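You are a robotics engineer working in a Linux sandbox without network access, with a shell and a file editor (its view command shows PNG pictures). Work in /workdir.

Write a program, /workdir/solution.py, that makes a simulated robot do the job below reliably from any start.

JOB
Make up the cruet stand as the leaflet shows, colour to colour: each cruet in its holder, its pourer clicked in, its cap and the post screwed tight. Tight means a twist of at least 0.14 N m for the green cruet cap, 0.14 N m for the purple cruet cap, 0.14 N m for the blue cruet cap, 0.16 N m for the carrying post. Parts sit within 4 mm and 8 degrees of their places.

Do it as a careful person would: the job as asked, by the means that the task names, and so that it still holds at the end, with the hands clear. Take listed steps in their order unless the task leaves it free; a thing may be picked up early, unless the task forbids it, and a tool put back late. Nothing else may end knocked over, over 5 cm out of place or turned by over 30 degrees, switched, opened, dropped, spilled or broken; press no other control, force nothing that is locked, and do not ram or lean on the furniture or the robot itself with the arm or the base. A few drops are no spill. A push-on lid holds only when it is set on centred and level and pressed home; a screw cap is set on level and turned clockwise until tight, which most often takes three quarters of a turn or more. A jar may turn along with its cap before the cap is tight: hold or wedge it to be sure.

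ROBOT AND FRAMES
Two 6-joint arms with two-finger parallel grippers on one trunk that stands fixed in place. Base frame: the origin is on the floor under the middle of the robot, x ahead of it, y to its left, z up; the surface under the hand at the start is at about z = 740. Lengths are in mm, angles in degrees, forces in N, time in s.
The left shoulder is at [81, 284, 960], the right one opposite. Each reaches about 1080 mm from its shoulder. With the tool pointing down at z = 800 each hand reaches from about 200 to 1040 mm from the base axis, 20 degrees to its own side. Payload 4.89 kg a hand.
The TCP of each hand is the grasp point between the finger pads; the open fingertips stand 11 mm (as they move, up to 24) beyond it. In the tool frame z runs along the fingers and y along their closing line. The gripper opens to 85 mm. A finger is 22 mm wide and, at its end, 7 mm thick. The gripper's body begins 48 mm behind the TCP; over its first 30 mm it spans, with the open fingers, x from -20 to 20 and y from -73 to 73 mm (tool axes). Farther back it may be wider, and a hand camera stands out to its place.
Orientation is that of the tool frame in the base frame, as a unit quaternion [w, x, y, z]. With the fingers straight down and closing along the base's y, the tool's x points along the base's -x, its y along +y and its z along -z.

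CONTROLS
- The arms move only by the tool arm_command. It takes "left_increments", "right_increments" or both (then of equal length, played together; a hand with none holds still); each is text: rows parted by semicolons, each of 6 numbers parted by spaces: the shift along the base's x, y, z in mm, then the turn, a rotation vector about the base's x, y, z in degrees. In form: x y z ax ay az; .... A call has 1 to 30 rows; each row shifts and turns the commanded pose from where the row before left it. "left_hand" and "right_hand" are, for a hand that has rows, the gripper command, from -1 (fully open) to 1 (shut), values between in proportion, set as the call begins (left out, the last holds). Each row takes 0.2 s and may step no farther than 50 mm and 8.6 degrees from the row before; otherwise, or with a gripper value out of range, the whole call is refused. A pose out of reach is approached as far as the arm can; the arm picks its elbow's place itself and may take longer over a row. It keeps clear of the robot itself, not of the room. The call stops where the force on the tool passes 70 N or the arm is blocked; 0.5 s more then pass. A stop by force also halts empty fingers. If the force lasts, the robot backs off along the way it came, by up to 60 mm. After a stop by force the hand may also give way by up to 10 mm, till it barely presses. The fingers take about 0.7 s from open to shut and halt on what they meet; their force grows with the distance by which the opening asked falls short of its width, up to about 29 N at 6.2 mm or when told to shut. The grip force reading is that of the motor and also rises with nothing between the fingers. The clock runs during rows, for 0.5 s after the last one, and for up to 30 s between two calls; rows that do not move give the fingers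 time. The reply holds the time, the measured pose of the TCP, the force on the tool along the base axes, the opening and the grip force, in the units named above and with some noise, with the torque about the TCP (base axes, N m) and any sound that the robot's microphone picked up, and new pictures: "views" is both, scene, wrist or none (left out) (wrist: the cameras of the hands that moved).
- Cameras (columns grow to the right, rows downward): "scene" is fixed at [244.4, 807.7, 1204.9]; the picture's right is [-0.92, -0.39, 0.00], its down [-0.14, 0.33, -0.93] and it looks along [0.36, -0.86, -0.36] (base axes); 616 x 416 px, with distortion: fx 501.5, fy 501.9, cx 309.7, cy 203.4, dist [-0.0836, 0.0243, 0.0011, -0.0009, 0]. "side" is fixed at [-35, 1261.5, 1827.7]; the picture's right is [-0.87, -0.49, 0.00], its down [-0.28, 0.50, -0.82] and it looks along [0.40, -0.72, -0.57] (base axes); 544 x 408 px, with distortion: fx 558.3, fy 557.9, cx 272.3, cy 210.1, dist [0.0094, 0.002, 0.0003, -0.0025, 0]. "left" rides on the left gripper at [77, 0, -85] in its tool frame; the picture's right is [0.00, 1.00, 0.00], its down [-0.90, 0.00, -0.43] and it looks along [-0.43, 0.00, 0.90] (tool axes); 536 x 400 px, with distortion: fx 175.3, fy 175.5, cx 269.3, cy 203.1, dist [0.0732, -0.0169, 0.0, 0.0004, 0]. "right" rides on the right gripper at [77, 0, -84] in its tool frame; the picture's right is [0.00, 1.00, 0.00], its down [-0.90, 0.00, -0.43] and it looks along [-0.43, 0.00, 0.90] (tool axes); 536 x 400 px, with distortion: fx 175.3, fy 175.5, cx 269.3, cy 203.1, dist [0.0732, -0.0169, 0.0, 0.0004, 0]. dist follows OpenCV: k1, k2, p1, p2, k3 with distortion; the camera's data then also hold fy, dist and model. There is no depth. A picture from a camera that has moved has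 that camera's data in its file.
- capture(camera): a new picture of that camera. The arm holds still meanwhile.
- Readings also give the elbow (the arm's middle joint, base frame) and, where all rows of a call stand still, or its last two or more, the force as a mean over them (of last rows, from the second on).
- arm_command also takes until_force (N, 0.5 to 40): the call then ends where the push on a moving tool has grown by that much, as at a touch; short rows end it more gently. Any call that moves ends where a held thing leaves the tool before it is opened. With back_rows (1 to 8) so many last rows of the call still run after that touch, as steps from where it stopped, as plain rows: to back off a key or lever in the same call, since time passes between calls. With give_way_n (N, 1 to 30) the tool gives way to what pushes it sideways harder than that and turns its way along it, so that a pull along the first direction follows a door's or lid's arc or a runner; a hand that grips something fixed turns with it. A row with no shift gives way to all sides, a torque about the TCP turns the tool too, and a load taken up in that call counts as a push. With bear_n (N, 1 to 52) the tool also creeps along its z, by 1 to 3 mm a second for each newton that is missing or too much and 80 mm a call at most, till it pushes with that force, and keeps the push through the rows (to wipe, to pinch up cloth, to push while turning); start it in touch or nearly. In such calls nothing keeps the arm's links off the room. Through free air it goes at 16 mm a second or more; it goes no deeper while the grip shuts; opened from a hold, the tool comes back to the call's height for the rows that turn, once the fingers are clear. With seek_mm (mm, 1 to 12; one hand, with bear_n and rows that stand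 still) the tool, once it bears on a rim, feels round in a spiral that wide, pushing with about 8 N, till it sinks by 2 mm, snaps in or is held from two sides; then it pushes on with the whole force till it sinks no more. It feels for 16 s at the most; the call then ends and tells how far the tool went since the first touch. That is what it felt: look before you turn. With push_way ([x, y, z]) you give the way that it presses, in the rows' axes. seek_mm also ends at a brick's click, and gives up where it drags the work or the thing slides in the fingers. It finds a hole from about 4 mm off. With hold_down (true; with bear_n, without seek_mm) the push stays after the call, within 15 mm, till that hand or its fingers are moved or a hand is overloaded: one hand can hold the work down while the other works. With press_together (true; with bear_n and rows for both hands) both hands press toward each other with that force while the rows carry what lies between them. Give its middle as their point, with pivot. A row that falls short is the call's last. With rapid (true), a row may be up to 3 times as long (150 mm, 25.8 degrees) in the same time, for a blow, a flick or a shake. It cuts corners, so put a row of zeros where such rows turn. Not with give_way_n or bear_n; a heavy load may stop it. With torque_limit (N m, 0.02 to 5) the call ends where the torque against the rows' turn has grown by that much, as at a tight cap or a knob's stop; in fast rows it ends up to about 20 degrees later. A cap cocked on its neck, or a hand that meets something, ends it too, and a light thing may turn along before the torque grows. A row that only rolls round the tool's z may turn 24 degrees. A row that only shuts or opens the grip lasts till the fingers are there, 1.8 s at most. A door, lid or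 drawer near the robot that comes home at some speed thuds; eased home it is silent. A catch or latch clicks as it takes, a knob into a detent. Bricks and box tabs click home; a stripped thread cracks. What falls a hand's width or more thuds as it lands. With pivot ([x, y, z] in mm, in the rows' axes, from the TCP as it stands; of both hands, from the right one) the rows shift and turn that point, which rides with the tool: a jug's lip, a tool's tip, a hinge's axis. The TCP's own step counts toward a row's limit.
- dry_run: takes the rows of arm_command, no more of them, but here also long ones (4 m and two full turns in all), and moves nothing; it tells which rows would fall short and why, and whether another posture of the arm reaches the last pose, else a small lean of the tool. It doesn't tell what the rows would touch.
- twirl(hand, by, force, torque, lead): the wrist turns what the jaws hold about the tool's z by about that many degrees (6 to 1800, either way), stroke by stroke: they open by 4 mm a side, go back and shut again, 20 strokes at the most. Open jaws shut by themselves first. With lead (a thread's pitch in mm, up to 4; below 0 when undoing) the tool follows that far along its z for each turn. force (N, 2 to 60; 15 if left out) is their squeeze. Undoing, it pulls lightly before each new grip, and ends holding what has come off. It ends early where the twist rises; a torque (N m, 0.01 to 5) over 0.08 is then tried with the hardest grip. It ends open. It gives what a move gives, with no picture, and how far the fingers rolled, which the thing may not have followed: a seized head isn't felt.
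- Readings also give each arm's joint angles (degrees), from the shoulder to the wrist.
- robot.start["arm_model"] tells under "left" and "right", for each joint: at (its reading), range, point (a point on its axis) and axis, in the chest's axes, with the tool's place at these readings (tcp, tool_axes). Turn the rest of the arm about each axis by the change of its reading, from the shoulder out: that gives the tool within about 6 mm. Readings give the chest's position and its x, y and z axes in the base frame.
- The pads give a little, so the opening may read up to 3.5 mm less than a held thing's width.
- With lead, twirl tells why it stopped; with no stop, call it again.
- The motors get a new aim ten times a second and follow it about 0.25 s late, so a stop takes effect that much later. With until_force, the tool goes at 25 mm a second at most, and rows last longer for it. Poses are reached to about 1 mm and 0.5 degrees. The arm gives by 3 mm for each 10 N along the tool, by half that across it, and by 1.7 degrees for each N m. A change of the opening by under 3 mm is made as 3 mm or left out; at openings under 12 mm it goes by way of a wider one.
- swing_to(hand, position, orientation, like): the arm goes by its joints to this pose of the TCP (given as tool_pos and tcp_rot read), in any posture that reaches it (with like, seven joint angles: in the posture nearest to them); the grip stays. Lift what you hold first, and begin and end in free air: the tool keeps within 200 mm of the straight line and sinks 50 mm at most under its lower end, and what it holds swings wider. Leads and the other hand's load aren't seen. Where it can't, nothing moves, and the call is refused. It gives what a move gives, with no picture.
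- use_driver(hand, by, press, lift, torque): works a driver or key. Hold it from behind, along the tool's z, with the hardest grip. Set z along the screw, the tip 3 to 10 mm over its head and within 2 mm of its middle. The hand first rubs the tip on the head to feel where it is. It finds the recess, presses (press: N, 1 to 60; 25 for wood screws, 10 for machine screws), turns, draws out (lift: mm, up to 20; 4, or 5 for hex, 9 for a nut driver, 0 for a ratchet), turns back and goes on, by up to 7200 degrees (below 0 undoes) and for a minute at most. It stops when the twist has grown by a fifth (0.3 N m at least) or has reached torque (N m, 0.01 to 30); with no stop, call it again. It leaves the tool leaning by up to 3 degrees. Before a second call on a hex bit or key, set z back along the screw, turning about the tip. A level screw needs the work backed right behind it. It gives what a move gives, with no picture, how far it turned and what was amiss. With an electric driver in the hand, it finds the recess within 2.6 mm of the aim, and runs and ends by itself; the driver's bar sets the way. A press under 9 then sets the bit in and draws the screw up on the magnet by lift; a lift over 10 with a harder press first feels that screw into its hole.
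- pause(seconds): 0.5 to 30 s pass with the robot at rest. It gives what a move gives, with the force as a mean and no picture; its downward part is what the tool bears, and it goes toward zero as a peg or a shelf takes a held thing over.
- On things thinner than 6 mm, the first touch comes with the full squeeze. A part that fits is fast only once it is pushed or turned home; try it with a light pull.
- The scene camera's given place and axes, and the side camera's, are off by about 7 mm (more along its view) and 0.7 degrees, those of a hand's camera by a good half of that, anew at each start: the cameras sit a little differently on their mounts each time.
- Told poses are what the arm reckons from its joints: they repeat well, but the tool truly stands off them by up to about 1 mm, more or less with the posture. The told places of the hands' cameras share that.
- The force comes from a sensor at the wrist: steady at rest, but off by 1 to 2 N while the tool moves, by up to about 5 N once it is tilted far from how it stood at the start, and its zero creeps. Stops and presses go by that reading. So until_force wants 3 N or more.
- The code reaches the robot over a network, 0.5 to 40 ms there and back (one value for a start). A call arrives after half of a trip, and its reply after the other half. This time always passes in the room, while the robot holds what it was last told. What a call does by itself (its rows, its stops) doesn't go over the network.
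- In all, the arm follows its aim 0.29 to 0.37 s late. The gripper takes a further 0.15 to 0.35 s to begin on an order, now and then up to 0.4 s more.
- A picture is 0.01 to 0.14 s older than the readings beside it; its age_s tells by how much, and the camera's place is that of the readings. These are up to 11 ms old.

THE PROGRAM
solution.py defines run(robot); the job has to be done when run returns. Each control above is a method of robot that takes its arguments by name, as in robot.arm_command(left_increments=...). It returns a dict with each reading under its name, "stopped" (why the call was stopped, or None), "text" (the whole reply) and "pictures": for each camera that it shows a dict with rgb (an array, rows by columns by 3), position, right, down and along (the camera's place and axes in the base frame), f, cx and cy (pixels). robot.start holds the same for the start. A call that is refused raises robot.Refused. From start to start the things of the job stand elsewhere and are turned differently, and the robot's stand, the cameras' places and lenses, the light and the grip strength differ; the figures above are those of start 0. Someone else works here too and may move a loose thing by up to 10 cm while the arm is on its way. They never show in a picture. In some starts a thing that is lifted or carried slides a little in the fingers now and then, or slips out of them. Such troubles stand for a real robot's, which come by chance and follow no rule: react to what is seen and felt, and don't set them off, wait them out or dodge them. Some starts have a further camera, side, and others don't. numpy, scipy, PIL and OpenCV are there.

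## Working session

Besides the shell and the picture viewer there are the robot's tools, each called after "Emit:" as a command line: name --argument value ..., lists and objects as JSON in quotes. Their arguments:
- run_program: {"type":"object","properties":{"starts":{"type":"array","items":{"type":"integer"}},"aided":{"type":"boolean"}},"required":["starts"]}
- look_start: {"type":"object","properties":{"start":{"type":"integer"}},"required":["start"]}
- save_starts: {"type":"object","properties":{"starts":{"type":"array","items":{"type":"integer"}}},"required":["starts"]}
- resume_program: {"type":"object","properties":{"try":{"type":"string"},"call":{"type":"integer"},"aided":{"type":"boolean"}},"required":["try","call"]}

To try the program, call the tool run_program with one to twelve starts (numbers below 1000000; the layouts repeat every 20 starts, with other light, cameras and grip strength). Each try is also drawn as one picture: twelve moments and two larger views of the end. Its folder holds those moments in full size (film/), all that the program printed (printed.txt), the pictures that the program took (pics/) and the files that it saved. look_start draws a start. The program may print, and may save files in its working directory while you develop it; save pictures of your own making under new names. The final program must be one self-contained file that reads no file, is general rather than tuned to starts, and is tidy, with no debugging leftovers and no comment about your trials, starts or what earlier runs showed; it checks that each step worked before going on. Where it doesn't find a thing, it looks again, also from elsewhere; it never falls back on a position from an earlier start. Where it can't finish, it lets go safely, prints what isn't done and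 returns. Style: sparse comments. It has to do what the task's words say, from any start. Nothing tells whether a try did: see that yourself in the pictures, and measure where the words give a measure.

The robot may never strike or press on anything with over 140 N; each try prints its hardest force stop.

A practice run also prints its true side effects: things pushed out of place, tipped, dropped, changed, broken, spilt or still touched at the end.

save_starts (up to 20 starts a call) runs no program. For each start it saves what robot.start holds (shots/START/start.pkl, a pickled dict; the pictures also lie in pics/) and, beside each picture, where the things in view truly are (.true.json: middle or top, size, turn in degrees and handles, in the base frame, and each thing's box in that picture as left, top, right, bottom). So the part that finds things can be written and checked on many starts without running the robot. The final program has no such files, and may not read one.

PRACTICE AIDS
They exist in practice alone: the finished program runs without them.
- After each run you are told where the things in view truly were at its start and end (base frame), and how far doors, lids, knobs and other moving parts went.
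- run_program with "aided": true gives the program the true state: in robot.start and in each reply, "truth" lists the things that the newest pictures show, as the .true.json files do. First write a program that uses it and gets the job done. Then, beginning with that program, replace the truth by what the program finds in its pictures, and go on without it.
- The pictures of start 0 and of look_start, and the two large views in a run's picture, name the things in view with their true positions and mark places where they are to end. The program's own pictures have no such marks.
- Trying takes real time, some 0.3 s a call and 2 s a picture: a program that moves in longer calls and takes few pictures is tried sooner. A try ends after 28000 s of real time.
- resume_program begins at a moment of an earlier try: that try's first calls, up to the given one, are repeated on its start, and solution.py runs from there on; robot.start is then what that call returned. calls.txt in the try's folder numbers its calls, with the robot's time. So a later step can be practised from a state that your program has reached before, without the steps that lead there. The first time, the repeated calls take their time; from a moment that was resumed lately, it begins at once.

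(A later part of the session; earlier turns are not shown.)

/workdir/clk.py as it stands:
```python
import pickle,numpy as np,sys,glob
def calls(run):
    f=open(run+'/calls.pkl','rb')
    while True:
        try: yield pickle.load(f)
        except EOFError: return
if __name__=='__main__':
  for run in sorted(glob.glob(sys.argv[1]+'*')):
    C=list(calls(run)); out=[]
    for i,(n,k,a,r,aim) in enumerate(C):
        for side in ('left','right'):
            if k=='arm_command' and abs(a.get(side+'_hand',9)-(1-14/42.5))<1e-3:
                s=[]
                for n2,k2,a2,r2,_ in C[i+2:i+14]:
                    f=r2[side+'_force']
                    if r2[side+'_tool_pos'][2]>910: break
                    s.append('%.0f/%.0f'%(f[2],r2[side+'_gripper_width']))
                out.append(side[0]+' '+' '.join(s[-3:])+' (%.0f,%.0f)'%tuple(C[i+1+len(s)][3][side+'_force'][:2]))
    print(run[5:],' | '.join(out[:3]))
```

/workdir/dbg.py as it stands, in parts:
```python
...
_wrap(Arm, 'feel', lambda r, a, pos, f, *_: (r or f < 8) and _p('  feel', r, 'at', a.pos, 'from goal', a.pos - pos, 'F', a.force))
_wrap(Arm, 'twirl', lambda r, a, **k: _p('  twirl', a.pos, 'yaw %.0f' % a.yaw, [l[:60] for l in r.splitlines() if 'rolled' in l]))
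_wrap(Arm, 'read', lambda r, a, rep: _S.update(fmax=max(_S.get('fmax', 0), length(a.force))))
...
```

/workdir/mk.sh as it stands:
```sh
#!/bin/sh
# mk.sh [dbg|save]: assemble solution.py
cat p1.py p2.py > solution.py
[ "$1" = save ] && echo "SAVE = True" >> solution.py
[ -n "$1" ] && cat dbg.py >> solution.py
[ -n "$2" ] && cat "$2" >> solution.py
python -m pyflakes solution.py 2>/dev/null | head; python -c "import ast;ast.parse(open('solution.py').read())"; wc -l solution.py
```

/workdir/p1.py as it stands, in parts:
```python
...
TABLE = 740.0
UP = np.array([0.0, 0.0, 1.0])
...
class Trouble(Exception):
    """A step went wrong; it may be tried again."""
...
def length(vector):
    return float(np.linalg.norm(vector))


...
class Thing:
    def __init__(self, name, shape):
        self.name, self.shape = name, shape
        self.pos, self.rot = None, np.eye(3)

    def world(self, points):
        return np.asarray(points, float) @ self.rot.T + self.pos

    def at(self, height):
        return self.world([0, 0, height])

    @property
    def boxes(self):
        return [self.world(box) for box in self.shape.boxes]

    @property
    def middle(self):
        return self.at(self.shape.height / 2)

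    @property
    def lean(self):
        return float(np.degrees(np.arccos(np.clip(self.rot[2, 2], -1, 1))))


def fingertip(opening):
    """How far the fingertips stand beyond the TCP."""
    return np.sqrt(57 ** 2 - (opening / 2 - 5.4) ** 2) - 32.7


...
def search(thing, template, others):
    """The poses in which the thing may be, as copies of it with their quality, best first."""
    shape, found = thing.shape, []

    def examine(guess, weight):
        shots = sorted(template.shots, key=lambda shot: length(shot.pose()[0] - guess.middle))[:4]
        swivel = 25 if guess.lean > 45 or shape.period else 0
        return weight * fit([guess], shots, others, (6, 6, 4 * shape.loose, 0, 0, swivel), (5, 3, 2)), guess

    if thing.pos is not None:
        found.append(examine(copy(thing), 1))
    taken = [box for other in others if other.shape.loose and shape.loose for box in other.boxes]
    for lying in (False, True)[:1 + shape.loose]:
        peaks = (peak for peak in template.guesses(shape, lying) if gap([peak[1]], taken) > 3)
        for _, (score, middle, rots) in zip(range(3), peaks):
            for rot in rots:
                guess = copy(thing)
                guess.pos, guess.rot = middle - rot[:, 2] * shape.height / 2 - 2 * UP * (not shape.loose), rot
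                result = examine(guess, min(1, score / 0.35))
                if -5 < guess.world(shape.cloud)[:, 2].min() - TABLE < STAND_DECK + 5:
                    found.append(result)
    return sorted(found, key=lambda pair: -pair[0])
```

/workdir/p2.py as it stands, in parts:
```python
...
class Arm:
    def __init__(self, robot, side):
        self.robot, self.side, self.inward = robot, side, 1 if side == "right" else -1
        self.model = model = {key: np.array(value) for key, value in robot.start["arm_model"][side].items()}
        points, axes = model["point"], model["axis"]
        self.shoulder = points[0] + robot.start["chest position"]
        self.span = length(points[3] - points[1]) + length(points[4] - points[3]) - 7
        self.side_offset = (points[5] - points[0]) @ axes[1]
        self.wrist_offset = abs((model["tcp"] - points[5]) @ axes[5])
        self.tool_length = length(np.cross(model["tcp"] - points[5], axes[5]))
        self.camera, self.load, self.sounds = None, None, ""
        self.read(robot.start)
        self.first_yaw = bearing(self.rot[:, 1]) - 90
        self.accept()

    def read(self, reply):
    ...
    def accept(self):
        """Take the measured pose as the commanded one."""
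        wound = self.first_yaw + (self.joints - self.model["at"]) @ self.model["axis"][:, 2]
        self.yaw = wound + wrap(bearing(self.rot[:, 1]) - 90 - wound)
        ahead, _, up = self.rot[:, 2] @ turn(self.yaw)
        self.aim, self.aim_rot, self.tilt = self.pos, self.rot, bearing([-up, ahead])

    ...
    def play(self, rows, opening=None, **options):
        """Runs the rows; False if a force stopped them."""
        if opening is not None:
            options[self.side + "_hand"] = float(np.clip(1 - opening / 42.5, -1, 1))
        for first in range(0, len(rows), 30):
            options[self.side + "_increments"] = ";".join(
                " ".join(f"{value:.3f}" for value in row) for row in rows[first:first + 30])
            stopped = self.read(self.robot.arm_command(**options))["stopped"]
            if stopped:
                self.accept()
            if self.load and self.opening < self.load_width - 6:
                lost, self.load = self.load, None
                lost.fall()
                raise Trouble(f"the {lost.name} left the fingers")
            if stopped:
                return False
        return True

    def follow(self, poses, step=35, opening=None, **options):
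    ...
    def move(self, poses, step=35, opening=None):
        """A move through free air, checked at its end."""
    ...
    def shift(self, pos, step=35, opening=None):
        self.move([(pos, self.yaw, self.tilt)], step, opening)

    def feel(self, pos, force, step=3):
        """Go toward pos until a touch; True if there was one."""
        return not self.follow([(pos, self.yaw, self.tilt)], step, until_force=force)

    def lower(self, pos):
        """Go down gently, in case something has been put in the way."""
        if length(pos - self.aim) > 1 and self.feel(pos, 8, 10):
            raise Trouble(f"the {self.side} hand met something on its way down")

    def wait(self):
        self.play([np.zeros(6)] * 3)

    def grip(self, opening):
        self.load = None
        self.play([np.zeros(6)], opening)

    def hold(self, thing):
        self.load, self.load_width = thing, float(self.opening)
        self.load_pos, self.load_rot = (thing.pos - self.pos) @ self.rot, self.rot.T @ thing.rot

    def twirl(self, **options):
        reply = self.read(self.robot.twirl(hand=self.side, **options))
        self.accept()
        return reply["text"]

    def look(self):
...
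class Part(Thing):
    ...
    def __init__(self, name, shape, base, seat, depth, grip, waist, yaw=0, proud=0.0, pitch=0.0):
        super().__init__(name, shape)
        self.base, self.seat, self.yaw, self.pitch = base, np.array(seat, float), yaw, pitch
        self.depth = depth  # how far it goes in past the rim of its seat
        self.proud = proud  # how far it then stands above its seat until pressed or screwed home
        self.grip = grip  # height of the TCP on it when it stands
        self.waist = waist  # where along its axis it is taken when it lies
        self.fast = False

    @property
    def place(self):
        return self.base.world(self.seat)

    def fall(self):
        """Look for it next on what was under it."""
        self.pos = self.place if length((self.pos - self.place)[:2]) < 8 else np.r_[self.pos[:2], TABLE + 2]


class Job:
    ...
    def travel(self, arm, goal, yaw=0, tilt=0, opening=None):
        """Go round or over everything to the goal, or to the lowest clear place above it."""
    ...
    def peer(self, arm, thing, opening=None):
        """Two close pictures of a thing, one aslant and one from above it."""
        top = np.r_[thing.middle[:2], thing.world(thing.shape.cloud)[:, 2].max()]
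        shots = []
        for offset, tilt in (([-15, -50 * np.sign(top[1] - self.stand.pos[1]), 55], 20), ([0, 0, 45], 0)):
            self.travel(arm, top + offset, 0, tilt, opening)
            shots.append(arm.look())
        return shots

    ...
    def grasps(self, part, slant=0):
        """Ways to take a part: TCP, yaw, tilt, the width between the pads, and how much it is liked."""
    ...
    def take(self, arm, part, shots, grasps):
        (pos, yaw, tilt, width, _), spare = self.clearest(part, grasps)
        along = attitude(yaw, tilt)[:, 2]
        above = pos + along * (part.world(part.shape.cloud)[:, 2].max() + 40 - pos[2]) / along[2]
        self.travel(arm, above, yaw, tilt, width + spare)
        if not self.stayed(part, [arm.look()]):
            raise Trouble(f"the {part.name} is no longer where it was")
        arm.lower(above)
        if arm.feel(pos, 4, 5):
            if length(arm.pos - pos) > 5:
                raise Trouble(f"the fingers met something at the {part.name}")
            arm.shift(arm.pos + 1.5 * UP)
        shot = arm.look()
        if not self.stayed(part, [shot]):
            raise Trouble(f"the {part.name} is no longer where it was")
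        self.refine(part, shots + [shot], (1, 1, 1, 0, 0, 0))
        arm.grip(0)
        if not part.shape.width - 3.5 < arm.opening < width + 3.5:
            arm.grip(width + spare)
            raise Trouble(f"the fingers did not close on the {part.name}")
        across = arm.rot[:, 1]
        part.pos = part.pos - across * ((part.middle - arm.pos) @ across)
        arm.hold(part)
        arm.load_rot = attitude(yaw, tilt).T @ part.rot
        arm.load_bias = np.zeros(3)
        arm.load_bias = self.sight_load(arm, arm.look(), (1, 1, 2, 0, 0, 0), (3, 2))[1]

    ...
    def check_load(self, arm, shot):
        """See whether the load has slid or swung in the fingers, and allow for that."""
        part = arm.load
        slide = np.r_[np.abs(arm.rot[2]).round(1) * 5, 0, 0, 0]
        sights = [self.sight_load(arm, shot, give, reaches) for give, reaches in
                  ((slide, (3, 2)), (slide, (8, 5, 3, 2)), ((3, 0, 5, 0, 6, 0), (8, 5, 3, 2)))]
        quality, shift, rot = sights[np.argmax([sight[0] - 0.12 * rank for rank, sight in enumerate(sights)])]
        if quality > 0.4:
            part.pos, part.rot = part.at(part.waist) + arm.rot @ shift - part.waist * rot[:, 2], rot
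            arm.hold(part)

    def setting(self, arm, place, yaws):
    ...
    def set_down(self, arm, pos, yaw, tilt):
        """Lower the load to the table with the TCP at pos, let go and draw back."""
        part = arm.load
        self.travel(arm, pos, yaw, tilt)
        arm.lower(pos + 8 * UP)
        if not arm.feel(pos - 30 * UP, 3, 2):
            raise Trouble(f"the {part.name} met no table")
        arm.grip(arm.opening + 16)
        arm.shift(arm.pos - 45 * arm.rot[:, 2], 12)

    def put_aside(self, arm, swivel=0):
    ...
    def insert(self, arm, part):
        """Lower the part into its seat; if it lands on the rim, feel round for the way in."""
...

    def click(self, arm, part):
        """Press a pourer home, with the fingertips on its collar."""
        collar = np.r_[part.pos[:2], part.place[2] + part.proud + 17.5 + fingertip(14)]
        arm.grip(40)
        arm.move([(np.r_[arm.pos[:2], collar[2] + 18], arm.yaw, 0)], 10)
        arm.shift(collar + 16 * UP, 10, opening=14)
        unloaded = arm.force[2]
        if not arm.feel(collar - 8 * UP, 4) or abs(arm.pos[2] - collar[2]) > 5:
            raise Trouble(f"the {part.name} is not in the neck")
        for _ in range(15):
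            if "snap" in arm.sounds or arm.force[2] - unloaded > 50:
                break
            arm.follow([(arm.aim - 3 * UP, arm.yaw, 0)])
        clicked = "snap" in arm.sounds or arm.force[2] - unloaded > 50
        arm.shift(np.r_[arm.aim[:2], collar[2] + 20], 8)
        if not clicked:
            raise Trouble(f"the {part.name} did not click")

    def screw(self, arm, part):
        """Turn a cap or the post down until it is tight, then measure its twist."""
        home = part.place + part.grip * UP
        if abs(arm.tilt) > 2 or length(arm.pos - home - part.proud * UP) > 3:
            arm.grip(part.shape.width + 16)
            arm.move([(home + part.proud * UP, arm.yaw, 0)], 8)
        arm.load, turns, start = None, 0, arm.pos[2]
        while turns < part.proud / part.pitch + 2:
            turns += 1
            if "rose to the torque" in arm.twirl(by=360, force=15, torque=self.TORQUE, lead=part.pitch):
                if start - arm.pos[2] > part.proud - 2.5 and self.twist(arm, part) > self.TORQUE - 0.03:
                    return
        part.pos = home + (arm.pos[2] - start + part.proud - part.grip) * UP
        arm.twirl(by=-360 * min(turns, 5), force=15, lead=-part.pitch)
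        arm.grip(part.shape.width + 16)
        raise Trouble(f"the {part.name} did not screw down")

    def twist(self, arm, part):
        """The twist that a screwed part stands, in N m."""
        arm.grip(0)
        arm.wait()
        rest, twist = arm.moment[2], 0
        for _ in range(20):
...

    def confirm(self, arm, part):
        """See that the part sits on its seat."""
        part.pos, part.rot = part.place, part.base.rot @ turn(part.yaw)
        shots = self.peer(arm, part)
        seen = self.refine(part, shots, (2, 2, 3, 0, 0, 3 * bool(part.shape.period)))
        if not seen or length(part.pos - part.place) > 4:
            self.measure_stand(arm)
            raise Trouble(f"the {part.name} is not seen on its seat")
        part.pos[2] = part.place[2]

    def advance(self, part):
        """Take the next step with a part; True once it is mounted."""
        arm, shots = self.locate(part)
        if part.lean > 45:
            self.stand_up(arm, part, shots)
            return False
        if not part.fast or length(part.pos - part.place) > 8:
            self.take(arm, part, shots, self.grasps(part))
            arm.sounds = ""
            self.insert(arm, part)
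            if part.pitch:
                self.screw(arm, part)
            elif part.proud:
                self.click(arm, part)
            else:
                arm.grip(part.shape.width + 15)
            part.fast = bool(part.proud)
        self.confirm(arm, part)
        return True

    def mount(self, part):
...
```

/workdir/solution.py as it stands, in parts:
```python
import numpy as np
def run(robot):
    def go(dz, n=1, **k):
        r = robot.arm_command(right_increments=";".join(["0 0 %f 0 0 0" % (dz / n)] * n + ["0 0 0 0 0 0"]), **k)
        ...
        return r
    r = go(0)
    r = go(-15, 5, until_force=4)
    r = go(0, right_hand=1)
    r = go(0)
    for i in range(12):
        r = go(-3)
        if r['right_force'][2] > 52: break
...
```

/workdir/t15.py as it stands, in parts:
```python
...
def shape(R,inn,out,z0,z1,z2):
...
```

```bash
cd /workdir && n=$(grep -n "MOUNT post" runs/012_start108/log.txt | head -1 | cut -d: -f1); sed -n "$((n)),$((n+48))p" runs/012_start108/log.txt | cut -c1-200; grep -h -A9 "aim.*" runs/012_start84/log.txt | grep -E "twirl|twist|feel" | tail -22 | cut -c1-170
```

```text
1021.1 MOUNT post call 689
1035.7     search post [154, 155] q 0.81 alt 0.26 err [-0.8  0.6 -0.1] tilt 0/0 cpu 0.1
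1035.7       fit cream tray [154, 155] q 0.72 moved [ 4.1 -0.3  0. ] rot [0.  0.  0.2] err [ 5.6  0.1 -5. ] tilt 0/0
1038.5       fit post [156] q 0.78 moved [0.1 0.1 0. ] rot [0. 0. 0.] err [-0.7  0.7 -0.1] tilt 0/0
1041.3   feel False at [774.2 245.3 926.8] from goal [-1.  -0.3  0.4] F [1.1 0.  0. ]
1041.3       fit post [157] q 0.65 moved [ 1.3 -0.1  0. ] rot [0. 0. 0.] err [ 0.5  0.5 -0.1] tilt 0/0
1041.3       fit post [154, 155, 157] q 0.73 moved [-0.1 -0.   0.7] rot [0. 0. 0.] err [-0.8  0.6  0.6] tilt 0/0
1043.3       fit-held post [158] q 0.41 moved [-0.3 -0.2 -0.8] rot [0. 0. 0.] err [-0.5  0.1  1.4] tilt 0/0
1043.3   took post left yaw 0 tilt 0 w 32.1 load [  0.4   0.  181.9] call 704
1052.0       fit stand [159, 160] q 0.54 moved [0.6 1.4 0. ] rot [ 0.   0.  -0.8] err [-0.6 -0.3 -0.5] tilt 0/0
1059.5       fit-held post [161] q 0.51 moved [-0.   0.  -0.4] rot [0. 0. 0.] err [-1.9  0.   1.4] tilt 0/0
1059.5       fit-held post [161] q 0.51 moved [ 0.  -0.  -0.4] rot [0. 0. 0.] err [-1.9  0.   1.4] tilt 0/0
1059.5       fit-held post [161] q 0.43 moved [ 0.6  0.  -1.8] rot [-0.  -0.6 -0. ] err [-2.5  0.   2.9] tilt 1/0
1059.5       fit stand [161] q 0.52 moved [-0.1  0.2  0. ] rot [ 0.  0. -0.] err [-0.8 -0.1 -0.5] tilt 0/0
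1059.5   aim [742.8 -60.3 942.3] yaw 0 tilt 0 load err [-2.2  0.2  0.7] tilt 0/0 base err [-0.6 -0.3 -0.5] tilt 0/0
1063.4   feel True at [741.2 -60.3 944.2] from goal [-1.7  0.  17.9] F [-1.2  0.9  0.7]
1083.1   twirl [742.7 -60.3 943.1] yaw -180 ['fingers rolled: 360.0']
1112.4   twirl [743.6 -60.4 942.8] yaw -180 ['fingers rolled: 360.0']
1141.7   twirl [743.5 -60.5 942.3] yaw -180 ['fingers rolled: 360.0']
1179.8     stopped: the twist at the wrist rose to the torque asked for
1179.8   twirl [743.2 -60.3 941.8] yaw -114 ['fingers rolled: 307.0']
1191.9     stopped: the twist at the wrist rose to the torque asked for
1191.9   twirl [743.3 -60.  941.9] yaw -114 ['fingers rolled: 0.0']
1204.5     stopped: the twist at the wrist rose to the torque asked for
1204.5   twirl [743.4 -59.7 942. ] yaw -114 ['fingers rolled: 0.0']
1216.9     stopped: the twist at the wrist rose to the torque asked for
1216.9   twirl [743.4 -59.8 942.2] yaw -113 ['fingers rolled: 0.0']
1281.8   twirl [743.  -60.7 945.1] yaw 127 ['fingers rolled: -781.0']
1282.6 TROUBLE the post did not screw down call 723
1303.2     search post [162, 163] q 0.78 alt 0.36 err [-0.4 -0.7 -0.5] tilt 0/0 cpu 0.1
1303.2       fit green pourer [162, 163] q 0.73 moved [ 1.   0.9 -0.1] rot [0. 0. 0.] err [-0.7 -0.   0.2] tilt 0/0
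1305.4       fit post [164] q 0.80 moved [0.4 0.4 0. ] rot [0. 0. 0.] err [ 0.  -0.3 -0.5] tilt 0/0
1308.2   feel False at [742.9 -61.6 941.5] from goal [ 0.8 -0.9  0.5] F [-0.3 -0.5  0.6]
1308.2       fit post [165] q 0.68 moved [0.1 0.3 0. ] rot [0. 0. 0.] err [-0.3 -0.4 -0.5] tilt 0/0
1308.2       fit post [162, 163, 165] q 0.74 moved [-0.1  0.1  0.2] rot [0. 0. 0.] err [-0.5 -0.6 -0.3] tilt 0/0
1310.3       fit-held post [166] q 0.68 moved [ 0.3  1.  -0.3] rot [0. 0. 0.] err [-0.8 -0.8  0. ] tilt 0/0
1310.3   took post right yaw 0 tilt 0 w 31.6 load [  0.2   0.4 182.5] call 740
1312.1    TRUTH cruet stand [743.0, -60.0, 758.0] -> [744.0, -61.0, 878.0] 0
1312.1    TRUTH light soy cruet [726.0, -5.0, 812.0] -> [727.0, -5.0, 932.0] 0
1312.1    TRUTH dark soy cruet [704.0, -103.0, 812.0] -> [704.0, -103.0, 933.0] 0
1312.1    TRUTH vinegar cruet [800.0, -73.0, 812.0] -> [800.0, -74.0, 933.0] 0
1312.1    TRUTH green pourer [726.0, -5.0, 875.0] -> [727.0, -5.0, 995.0] 0
1312.1    TRUTH purple pourer [704.0, -103.0, 875.0] -> [704.0, -103.0, 995.0] 0
1312.1    TRUTH purple cruet cap [704.0, -103.0, 874.0] -> [704.0, -103.0, 994.0] 0
1312.1    TRUTH blue pourer [800.0, -73.0, 875.0] -> [800.0, -74.0, 995.0] 0
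1312.1    TRUTH blue cruet cap [800.0, -73.0, 874.0] -> [800.0, -74.0, 994.0] 0
1313.9    TRUTH cruet stand [744.0, -61.0, 878.0] -> [684.0, -10.0, 900.0] 0
1313.9    TRUTH light soy cruet [727.0, -5.0, 932.0] -> [668.0, 46.0, 954.0] 0
1313.9    TRUTH dark soy cruet [704.0, -103.0, 933.0] -> [644.0, -52.0, 954.0] 0
 411.2   feel True at [840.8 -24.  901.4] from goal [-0.4 -0.4 17.1] F [ 0.3 -1.1  1. ]
 440.2   twirl [840.4 -23.3 898.8] yaw 0 ['fingers rolled: 360.0']
 478.2     stopped: the twist at the wrist rose to the torque asked for
 478.2   twirl [840.8 -22.9 896.2] yaw -1 ['fingers rolled: 312.0']
 486.0   twist 0.25 [840.4 -23.4 896.3]
 519.6   feel True at [765.1  42.2 901.4] from goal [ 0.4 -0.6 16.8] F [-0.1 -0.1  0.2]
 549.1   twirl [765.6  42.2 899.1] yaw -0 ['fingers rolled: 360.0']
 587.4     stopped: the twist at the wrist rose to the torque asked for
 587.4   twirl [764.2  43.9 898.2] yaw -1 ['fingers rolled: 312.0']
 596.8   twist 0.35 [763.7  44.  898.2]
 630.1   feel True at [745.8 -55.8 901. ] from goal [-0.6  0.7 16.7] F [0.7 0.3 0.6]
 660.0   twirl [745.4 -56.2 898.1] yaw -0 ['fingers rolled: 360.0']
 697.4     stopped: the twist at the wrist rose to the torque asked for
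 697.4   twirl [745.8 -56.7 896.3] yaw -1 ['fingers rolled: 312.0']
 705.3   twist 0.32 [746.  -56.6 896.7]
 759.9   feel True at [784.2 -13.7 944.2] from goal [ 1.   0.1 17.9] F [-0.6 -0.3  0.6]
 789.5   twirl [784.  -13.8 943.2] yaw 0 ['fingers rolled: 360.0']
 819.8   twirl [783.1 -14.  942.4] yaw -0 ['fingers rolled: 360.0']
 850.8   twirl [783.1 -14.  941.4] yaw -0 ['fingers rolled: 360.0']
 878.9     stopped: the twist at the wrist rose to the torque asked for
 878.9   twirl [783.2 -13.3 940.2] yaw -111 ['fingers rolled: 297.0']
 884.5   twist 0.26 [783.6 -13.2 940.3]
```

```bash
cd /workdir && python - <<'E'
from clk import calls
import glob,re,numpy as np
k0=0
for n,k,a,r,aim in calls('runs/012_start108'):
    if k=='twirl' and (k0 in(0,1) or a['by']<0): print(n,a,{x:y for x,y in r.items() if not x.startswith(('left','right','chest'))})
    k0+=k=='twirl'
for f in sorted(glob.glob('runs/01[12]*/log.txt')):
    t=0;out=[]
    for l in open(f):
        m=re.search(r'rolled: (\S+)\'',l)
        if m: t+=float(m.group(1))
        m=re.search(r'twist (\d\S+)',l)
        if m: out.append('%d/%s'%(t,m.group(1)));t=0
    print(f[5:18],out)
E
grep -h -B1 "MOUNT\|END" runs/012_start{93,84,85,100,102,111,112,114}/log.txt | grep " fit " | python -c "
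import sys,re,collections,numpy as np
R=collections.defaultdict(list)
for l in sys.stdin:
    m=re.search(r'fit (.*?) \[.*q (\S+) moved \[(.*?)\].*err \[(.*?)\]',l)
    R[m.group(1).split()[-1]].append([float(m.group(2))]+[float(x) for x in (m.group(3)+' '+m.group(4)).split()])
for k,v in R.items(): print(k,len(v),np.min(v,0),np.max(v,0))"
```

```text
643 {'hand': 'right', 'by': 360, 'force': 15, 'torque': 0.22, 'lead': 3} {'stopped': None, 'time_s': 858.6, 'fingers rolled': 360.0, 'strokes': 4}
644 {'hand': 'right', 'by': 360, 'force': 15, 'torque': 0.22, 'lead': 3} {'stopped': 'the twist at the wrist rose to the torque asked for', 'time_s': 897.0, 'fingers rolled': 322.0, 'strokes': 5}
722 {'hand': 'left', 'by': -1800, 'force': 15, 'lead': -1.3} {'stopped': None, 'time_s': 1281.8, 'fingers rolled': -781.0, 'strokes': 6}
011_start63/l ['675/0.25', '676/0.44', '671/0.43', '1383/0.24']
011_start64/l ['671/0.40', '671/0.27', '671/0.27', '1373/0.25']
011_start66/l ['671/0.34', '676/0.23', '671/0.20', '1373/0.29']
011_start69/l ['671/0.36', '681/0.23', '681/0.21', '1384/0.30']
011_start73/l ['672/0.34']
011_start81/l ['671/0.21', '677/0.23', '672/0.26', '1385/0.30']
012_start100/ ['678/0.47', '678/0.32', '678/0.29', '1430/0.27']
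012_start102/ ['672/0.31', '672/0.28', '672/0.26', '1388/0.22']
012_start107/ ['671/0.48', '672/0.31', '1385/0.30']
012_start108/ ['682/0.23', '682/0.29']
012_start110/ ['672/0.39', '672/0.48', '1385/0.29']
012_start111/ ['672/0.26', '672/0.40', '682/0.39', '1387/0.27']
012_start112/ ['672/0.40', '679/0.29', '672/0.51', '1387/0.30']
012_start114/ ['678/0.22', '672/0.36', '672/0.29', '1376/0.28']
012_start83/l ['671/0.45']
012_start84/l ['672/0.25', '672/0.35', '672/0.32', '1377/0.26']
012_start85/l ['672/0.37', '672/0.29', '672/0.30', '1385/0.30']
012_start93/l ['672/0.23', '672/0.58', '682/0.25', '1387/0.28']
cruet 24 [ 0.63 -1.6  -1.   -0.8  -1.4  -2.1  -2.6 ] [0.86 0.5  1.5  1.8  1.4  1.3  2.2 ]
pourer 24 [ 0.77 -0.7  -0.8   0.   -1.3  -0.6  -0.9 ] [0.96 1.5  0.6  2.3  0.9  1.6  1.6 ]
cap 24 [ 0.82 -1.4  -1.2  -1.9  -0.8  -1.1  -1.9 ] [0.93 0.6  1.1  0.9  1.1  1.6  0.8 ]
post 8 [ 0.65 -1.3  -0.3  -1.2  -0.9  -1.8  -2.8 ] [0.8 1.2 1.  1.3 2.  1.4 0.8]
```

```bash
cd /workdir && python - <<'E'
from clk import calls
import glob
for run in ['runs/012_start93','runs/012_start112','runs/012_start84']:
    C=list(calls(run))
    for i,(n,k,a,r,aim) in enumerate(C):
        if k=='twirl' and r['stopped']:
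            s=a['hand'];o=[]
            for c in C[i+1:i+25]:
                o.append('%.2f'%c[3][s+'_moment'][2])
                if c[2].get(s+'_hand',1)<0.9: break
            print(run[5:],r[s+'_moment'][2],o)
E
```

```text
012_start93 0.0 ['0.00', '0.00', '0.01', '0.10', '0.23', '0.01']
012_start93 -0.02 ['-0.02', '-0.02', '0.02', '0.02', '0.05', '0.15', '0.56', '0.01']
012_start93 0.01 ['0.01', '0.01', '0.06', '0.04', '0.02', '0.26', '0.00']
012_start93 -0.02 ['-0.01', '0.00', '0.28', '-0.01']
012_start112 -0.01 ['-0.01', '-0.01', '-0.01', '0.01', '0.07', '0.09', '0.39', '-0.01']
012_start112 0.01 ['0.01', '0.02', '0.03', '0.06', '0.31', '-0.01']
012_start112 -0.01 ['-0.01', '0.00', '0.03', '0.10', '0.51', '0.00']
012_start112 -0.01 ['0.00', '-0.01', '0.29', '-0.01']
012_start84 0.03 ['0.01', '0.01', '0.04', '0.06', '0.06', '0.26', '0.01']
012_start84 0.01 ['0.02', '0.01', '-0.01', '0.10', '0.12', '0.19', '0.36', '0.01']
012_start84 0.03 ['0.04', '0.04', '0.03', '0.06', '0.18', '0.36', '0.00']
012_start84 -0.02 ['-0.02', '-0.01', '0.13', '0.25', '-0.01']
```

```bash
cd /workdir && cp p2.py p2_012.py && python - <<'E'
s=open('p2.py').read()
def rep(a,b):
    global s
    assert s.count(a)==1,(s.count(a),a)
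    s=s.replace(a,b)
rep('''        self.camera, self.load, self.sounds = None, None, ""
''','''        self.camera, self.sounds = None, ""
        self.load, self.load_width, self.load_pos, self.load_rot = None, 0.0, np.zeros(3), np.eye(3)
        self.load_bias = np.zeros(3)  # how far off the camera sees the load right after it is taken
''')
rep('''            if self.load and self.opening < self.load_width - 6:
                lost, self.load = self.load, None
                lost.fall()
                raise Trouble(f"the {lost.name} left the fingers")
            if stopped:
                return False
        return True
''','''            if self.load and self.opening < self.load_width - 4:
                self.slipped()
            if stopped:
                return False
        return True

    def slipped(self):
        """The fingers have closed further: the load is gone, or hangs by a narrower piece."""
        part, self.load = self.load, None
        self.wait()
        if self.opening < 3:
            part.fall()
            raise Trouble(f"the {part.name} left the fingers")
        tips = self.pos + fingertip(self.opening) * self.rot[:, 2]
        part.pos = part.pos - (part.top - tips[2]) * UP
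        self.hold(part)
        raise Trouble(f"the {part.name} slid down in the fingers")
''')
rep('''        reply = self.read(self.robot.twirl(hand=self.side, **options))
        self.accept()
        return reply["text"]
''','''        """Returns how far the fingers rolled, and whether the twist stopped them."""
        reply = self.read(self.robot.twirl(hand=self.side, **options))
        self.accept()
        return reply["fingers rolled"], "twist" in (reply["stopped"] or "")
''')
rep('''        self.fast = False

    @property
    def place(self):
        return self.base.world(self.seat)
''','''        self.fast = False  # it has been pressed or turned on its seat, and must not be pulled
        self.turned = 0.0

    @property
    def place(self):
        return self.base.world(self.seat)

    @property
    def seated(self):
        off = self.pos - self.place
        return length(off[:2]) < 6 and (self.fast or off[2] < self.proud + self.depth / 2)
''')
rep('''top = np.r_[thing.middle[:2], thing.world(thing.shape.cloud)[:, 2].max()]''','''top = np.r_[thing.middle[:2], thing.top]''')
rep('''(part.world(part.shape.cloud)[:, 2].max() + 40 - pos[2])''','''(part.top + 40 - pos[2])''')
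rep('''        if quality > 0.4:
            part.pos, part.rot = part.at(part.waist) + arm.rot @ shift - part.waist * rot[:, 2], rot
''','''        if quality > 0.4:
            sag = np.minimum(arm.rot @ shift, [np.inf, np.inf, 0])
            part.pos, part.rot = part.at(part.waist) + sag - part.waist * rot[:, 2], rot
''')
rep('''        arm.grip(arm.opening + 16)
        arm.shift(arm.pos - 45''','''        arm.grip(arm.opening + 16)
        part.pos = part.pos + (TABLE - part.bottom) * UP
        arm.shift(arm.pos - 45''')
a=s.index('    def click(self, arm, part):'); b=s.index('    def confirm(self')
s=s[:a]+'''    def click(self, arm, part):
        """Press a pourer home, with the fingers shut on its spout and their tips on its collar."""
        collar = np.r_[part.pos[:2], part.place[2] + part.proud + 17.5 + fingertip(14)]
        if arm.load:
            arm.grip(40)
        self.travel(arm, collar, arm.yaw, 0, 14)
        unloaded = arm.force[2]
        if not arm.feel(collar - 8 * UP, 4) or abs(arm.pos[2] - collar[2]) > 5:
            raise Trouble(f"the {part.name} is not in the neck")
        touch, part.fast = arm.pos, True
        arm.grip(0)
        for _ in range(15):
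            clicked = "snap" in arm.sounds or arm.force[2] - unloaded > 50
            if clicked or not arm.follow([(arm.aim - 3 * UP, arm.yaw, 0)]):
                break
        arm.follow([(touch, arm.yaw, 0)], 10)
        arm.grip(30)
        if not clicked:
            raise Trouble(f"the {part.name} did not click")

    def screw(self, arm, part):
        """Turn a cap or the post down until it is tight, then measure its twist."""
        home, free = part.place + (part.grip + part.proud) * UP, part.shape.width + 16
        if not arm.load:
            self.travel(arm, part.at(part.grip), opening=free)
            arm.lower(part.at(part.grip))
        elif abs(arm.tilt) > 2 or length(arm.pos - home) > 3:
            arm.grip(free)
            arm.move([(home, arm.yaw, 0)], 8)
        arm.load, part.fast, thread = None, True, 360 * part.proud / part.pitch
        for _ in range(int(thread / 360) + 4):
            rolled, stiff = arm.twirl(by=360, force=15, torque=self.TORQUE, lead=part.pitch)
            part.turned += rolled
            if stiff and part.turned < thread / 3:
                arm.twirl(by=-part.turned - 180, force=30, lead=-part.pitch)
                arm.grip(free)
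                part.turned = 0
                raise Trouble(f"the {part.name} jammed on its thread")
            if stiff and self.twist(arm, free) > self.TORQUE - 0.03:
                return
        part.fast = stiff
        raise Trouble(f"the {part.name} did not come tight")

    def twist(self, arm, opening):
        """The twist, in N m, that the thing between the fingers stands."""
        arm.grip(0)
        arm.wait()
        rest, twist = arm.moment[2], 0
        for _ in range(30):
            arm.follow([(arm.aim, arm.yaw - 0.5, 0)])
            twist = arm.moment[2] - rest
            if twist > self.TORQUE - 0.03:
                break
        arm.grip(opening)
        return twist

'''+s[b:]
a=s.index('        if not part.fast or length('); b=s.index('        self.confirm(arm, part)')
s=s[:a]+'''        arm.sounds = ""
        if not part.seated:
            self.take(arm, part, shots, self.grasps(part))
            part.fast, part.turned = False, 0
            self.insert(arm, part)
        if part.pitch:
            self.screw(arm, part)
        elif part.proud:
            self.click(arm, part)
        elif arm.load:
            arm.grip(part.shape.width + 15)
'''+s[b:]
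open('p2.py','w').write(s)
s=open('p1.py').read()
rep('''    @property
    def lean(self):''','''    @property
    def top(self):
        return self.world(self.shape.cloud)[:, 2].max()

    @property
    def bottom(self):
        return self.world(self.shape.cloud)[:, 2].min()

    @property
    def lean(self):''')
rep('''guess.world(shape.cloud)[:, 2].min() - TABLE''','''guess.bottom - TABLE''')
open('p1.py','w').write(s)
s=open('dbg.py').read()
rep('''[l[:60] for l in r.splitlines() if 'rolled' in l]''','r')
open('dbg.py','w').write(s)
E
./mk.sh save; python - <<'E'
import sys
sys.path.insert(0,'/workdir')
from clk import calls
import glob,numpy as np
# how much does the opening vary while a load is held?
for run in sorted(glob.glob('runs/012*')):
    C=list(calls(run)); w0=None; worst=0
    for n,k,a,r,aim in C:
        for s in('left','right'):
            if k=='arm_command' and s+'_increments' in a:
                if s+'_hand' in a: w0=(s,r[s+'_gripper_width']) if a[s+'_hand']>0.99 else None
                elif w0 and w0[0]==s: worst=max(worst,(w0[1]-r[s+'_gripper_width']) if w0[1]-r[s+'_gripper_width']<6 else 0)
            elif k=='twirl': w0=None
    print(run[5:],round(worst,1),end='; ')
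E
```

```text
1253 solution.py
012_start100 0; 012_start102 0.8; 012_start107 0.3; 012_start108 0.8; 012_start110 0.4; 012_start111 0; 012_start112 0.5; 012_start114 0.4; 012_start83 0.5; 012_start84 0; 012_start85 0.4; 012_start93 0; 
```

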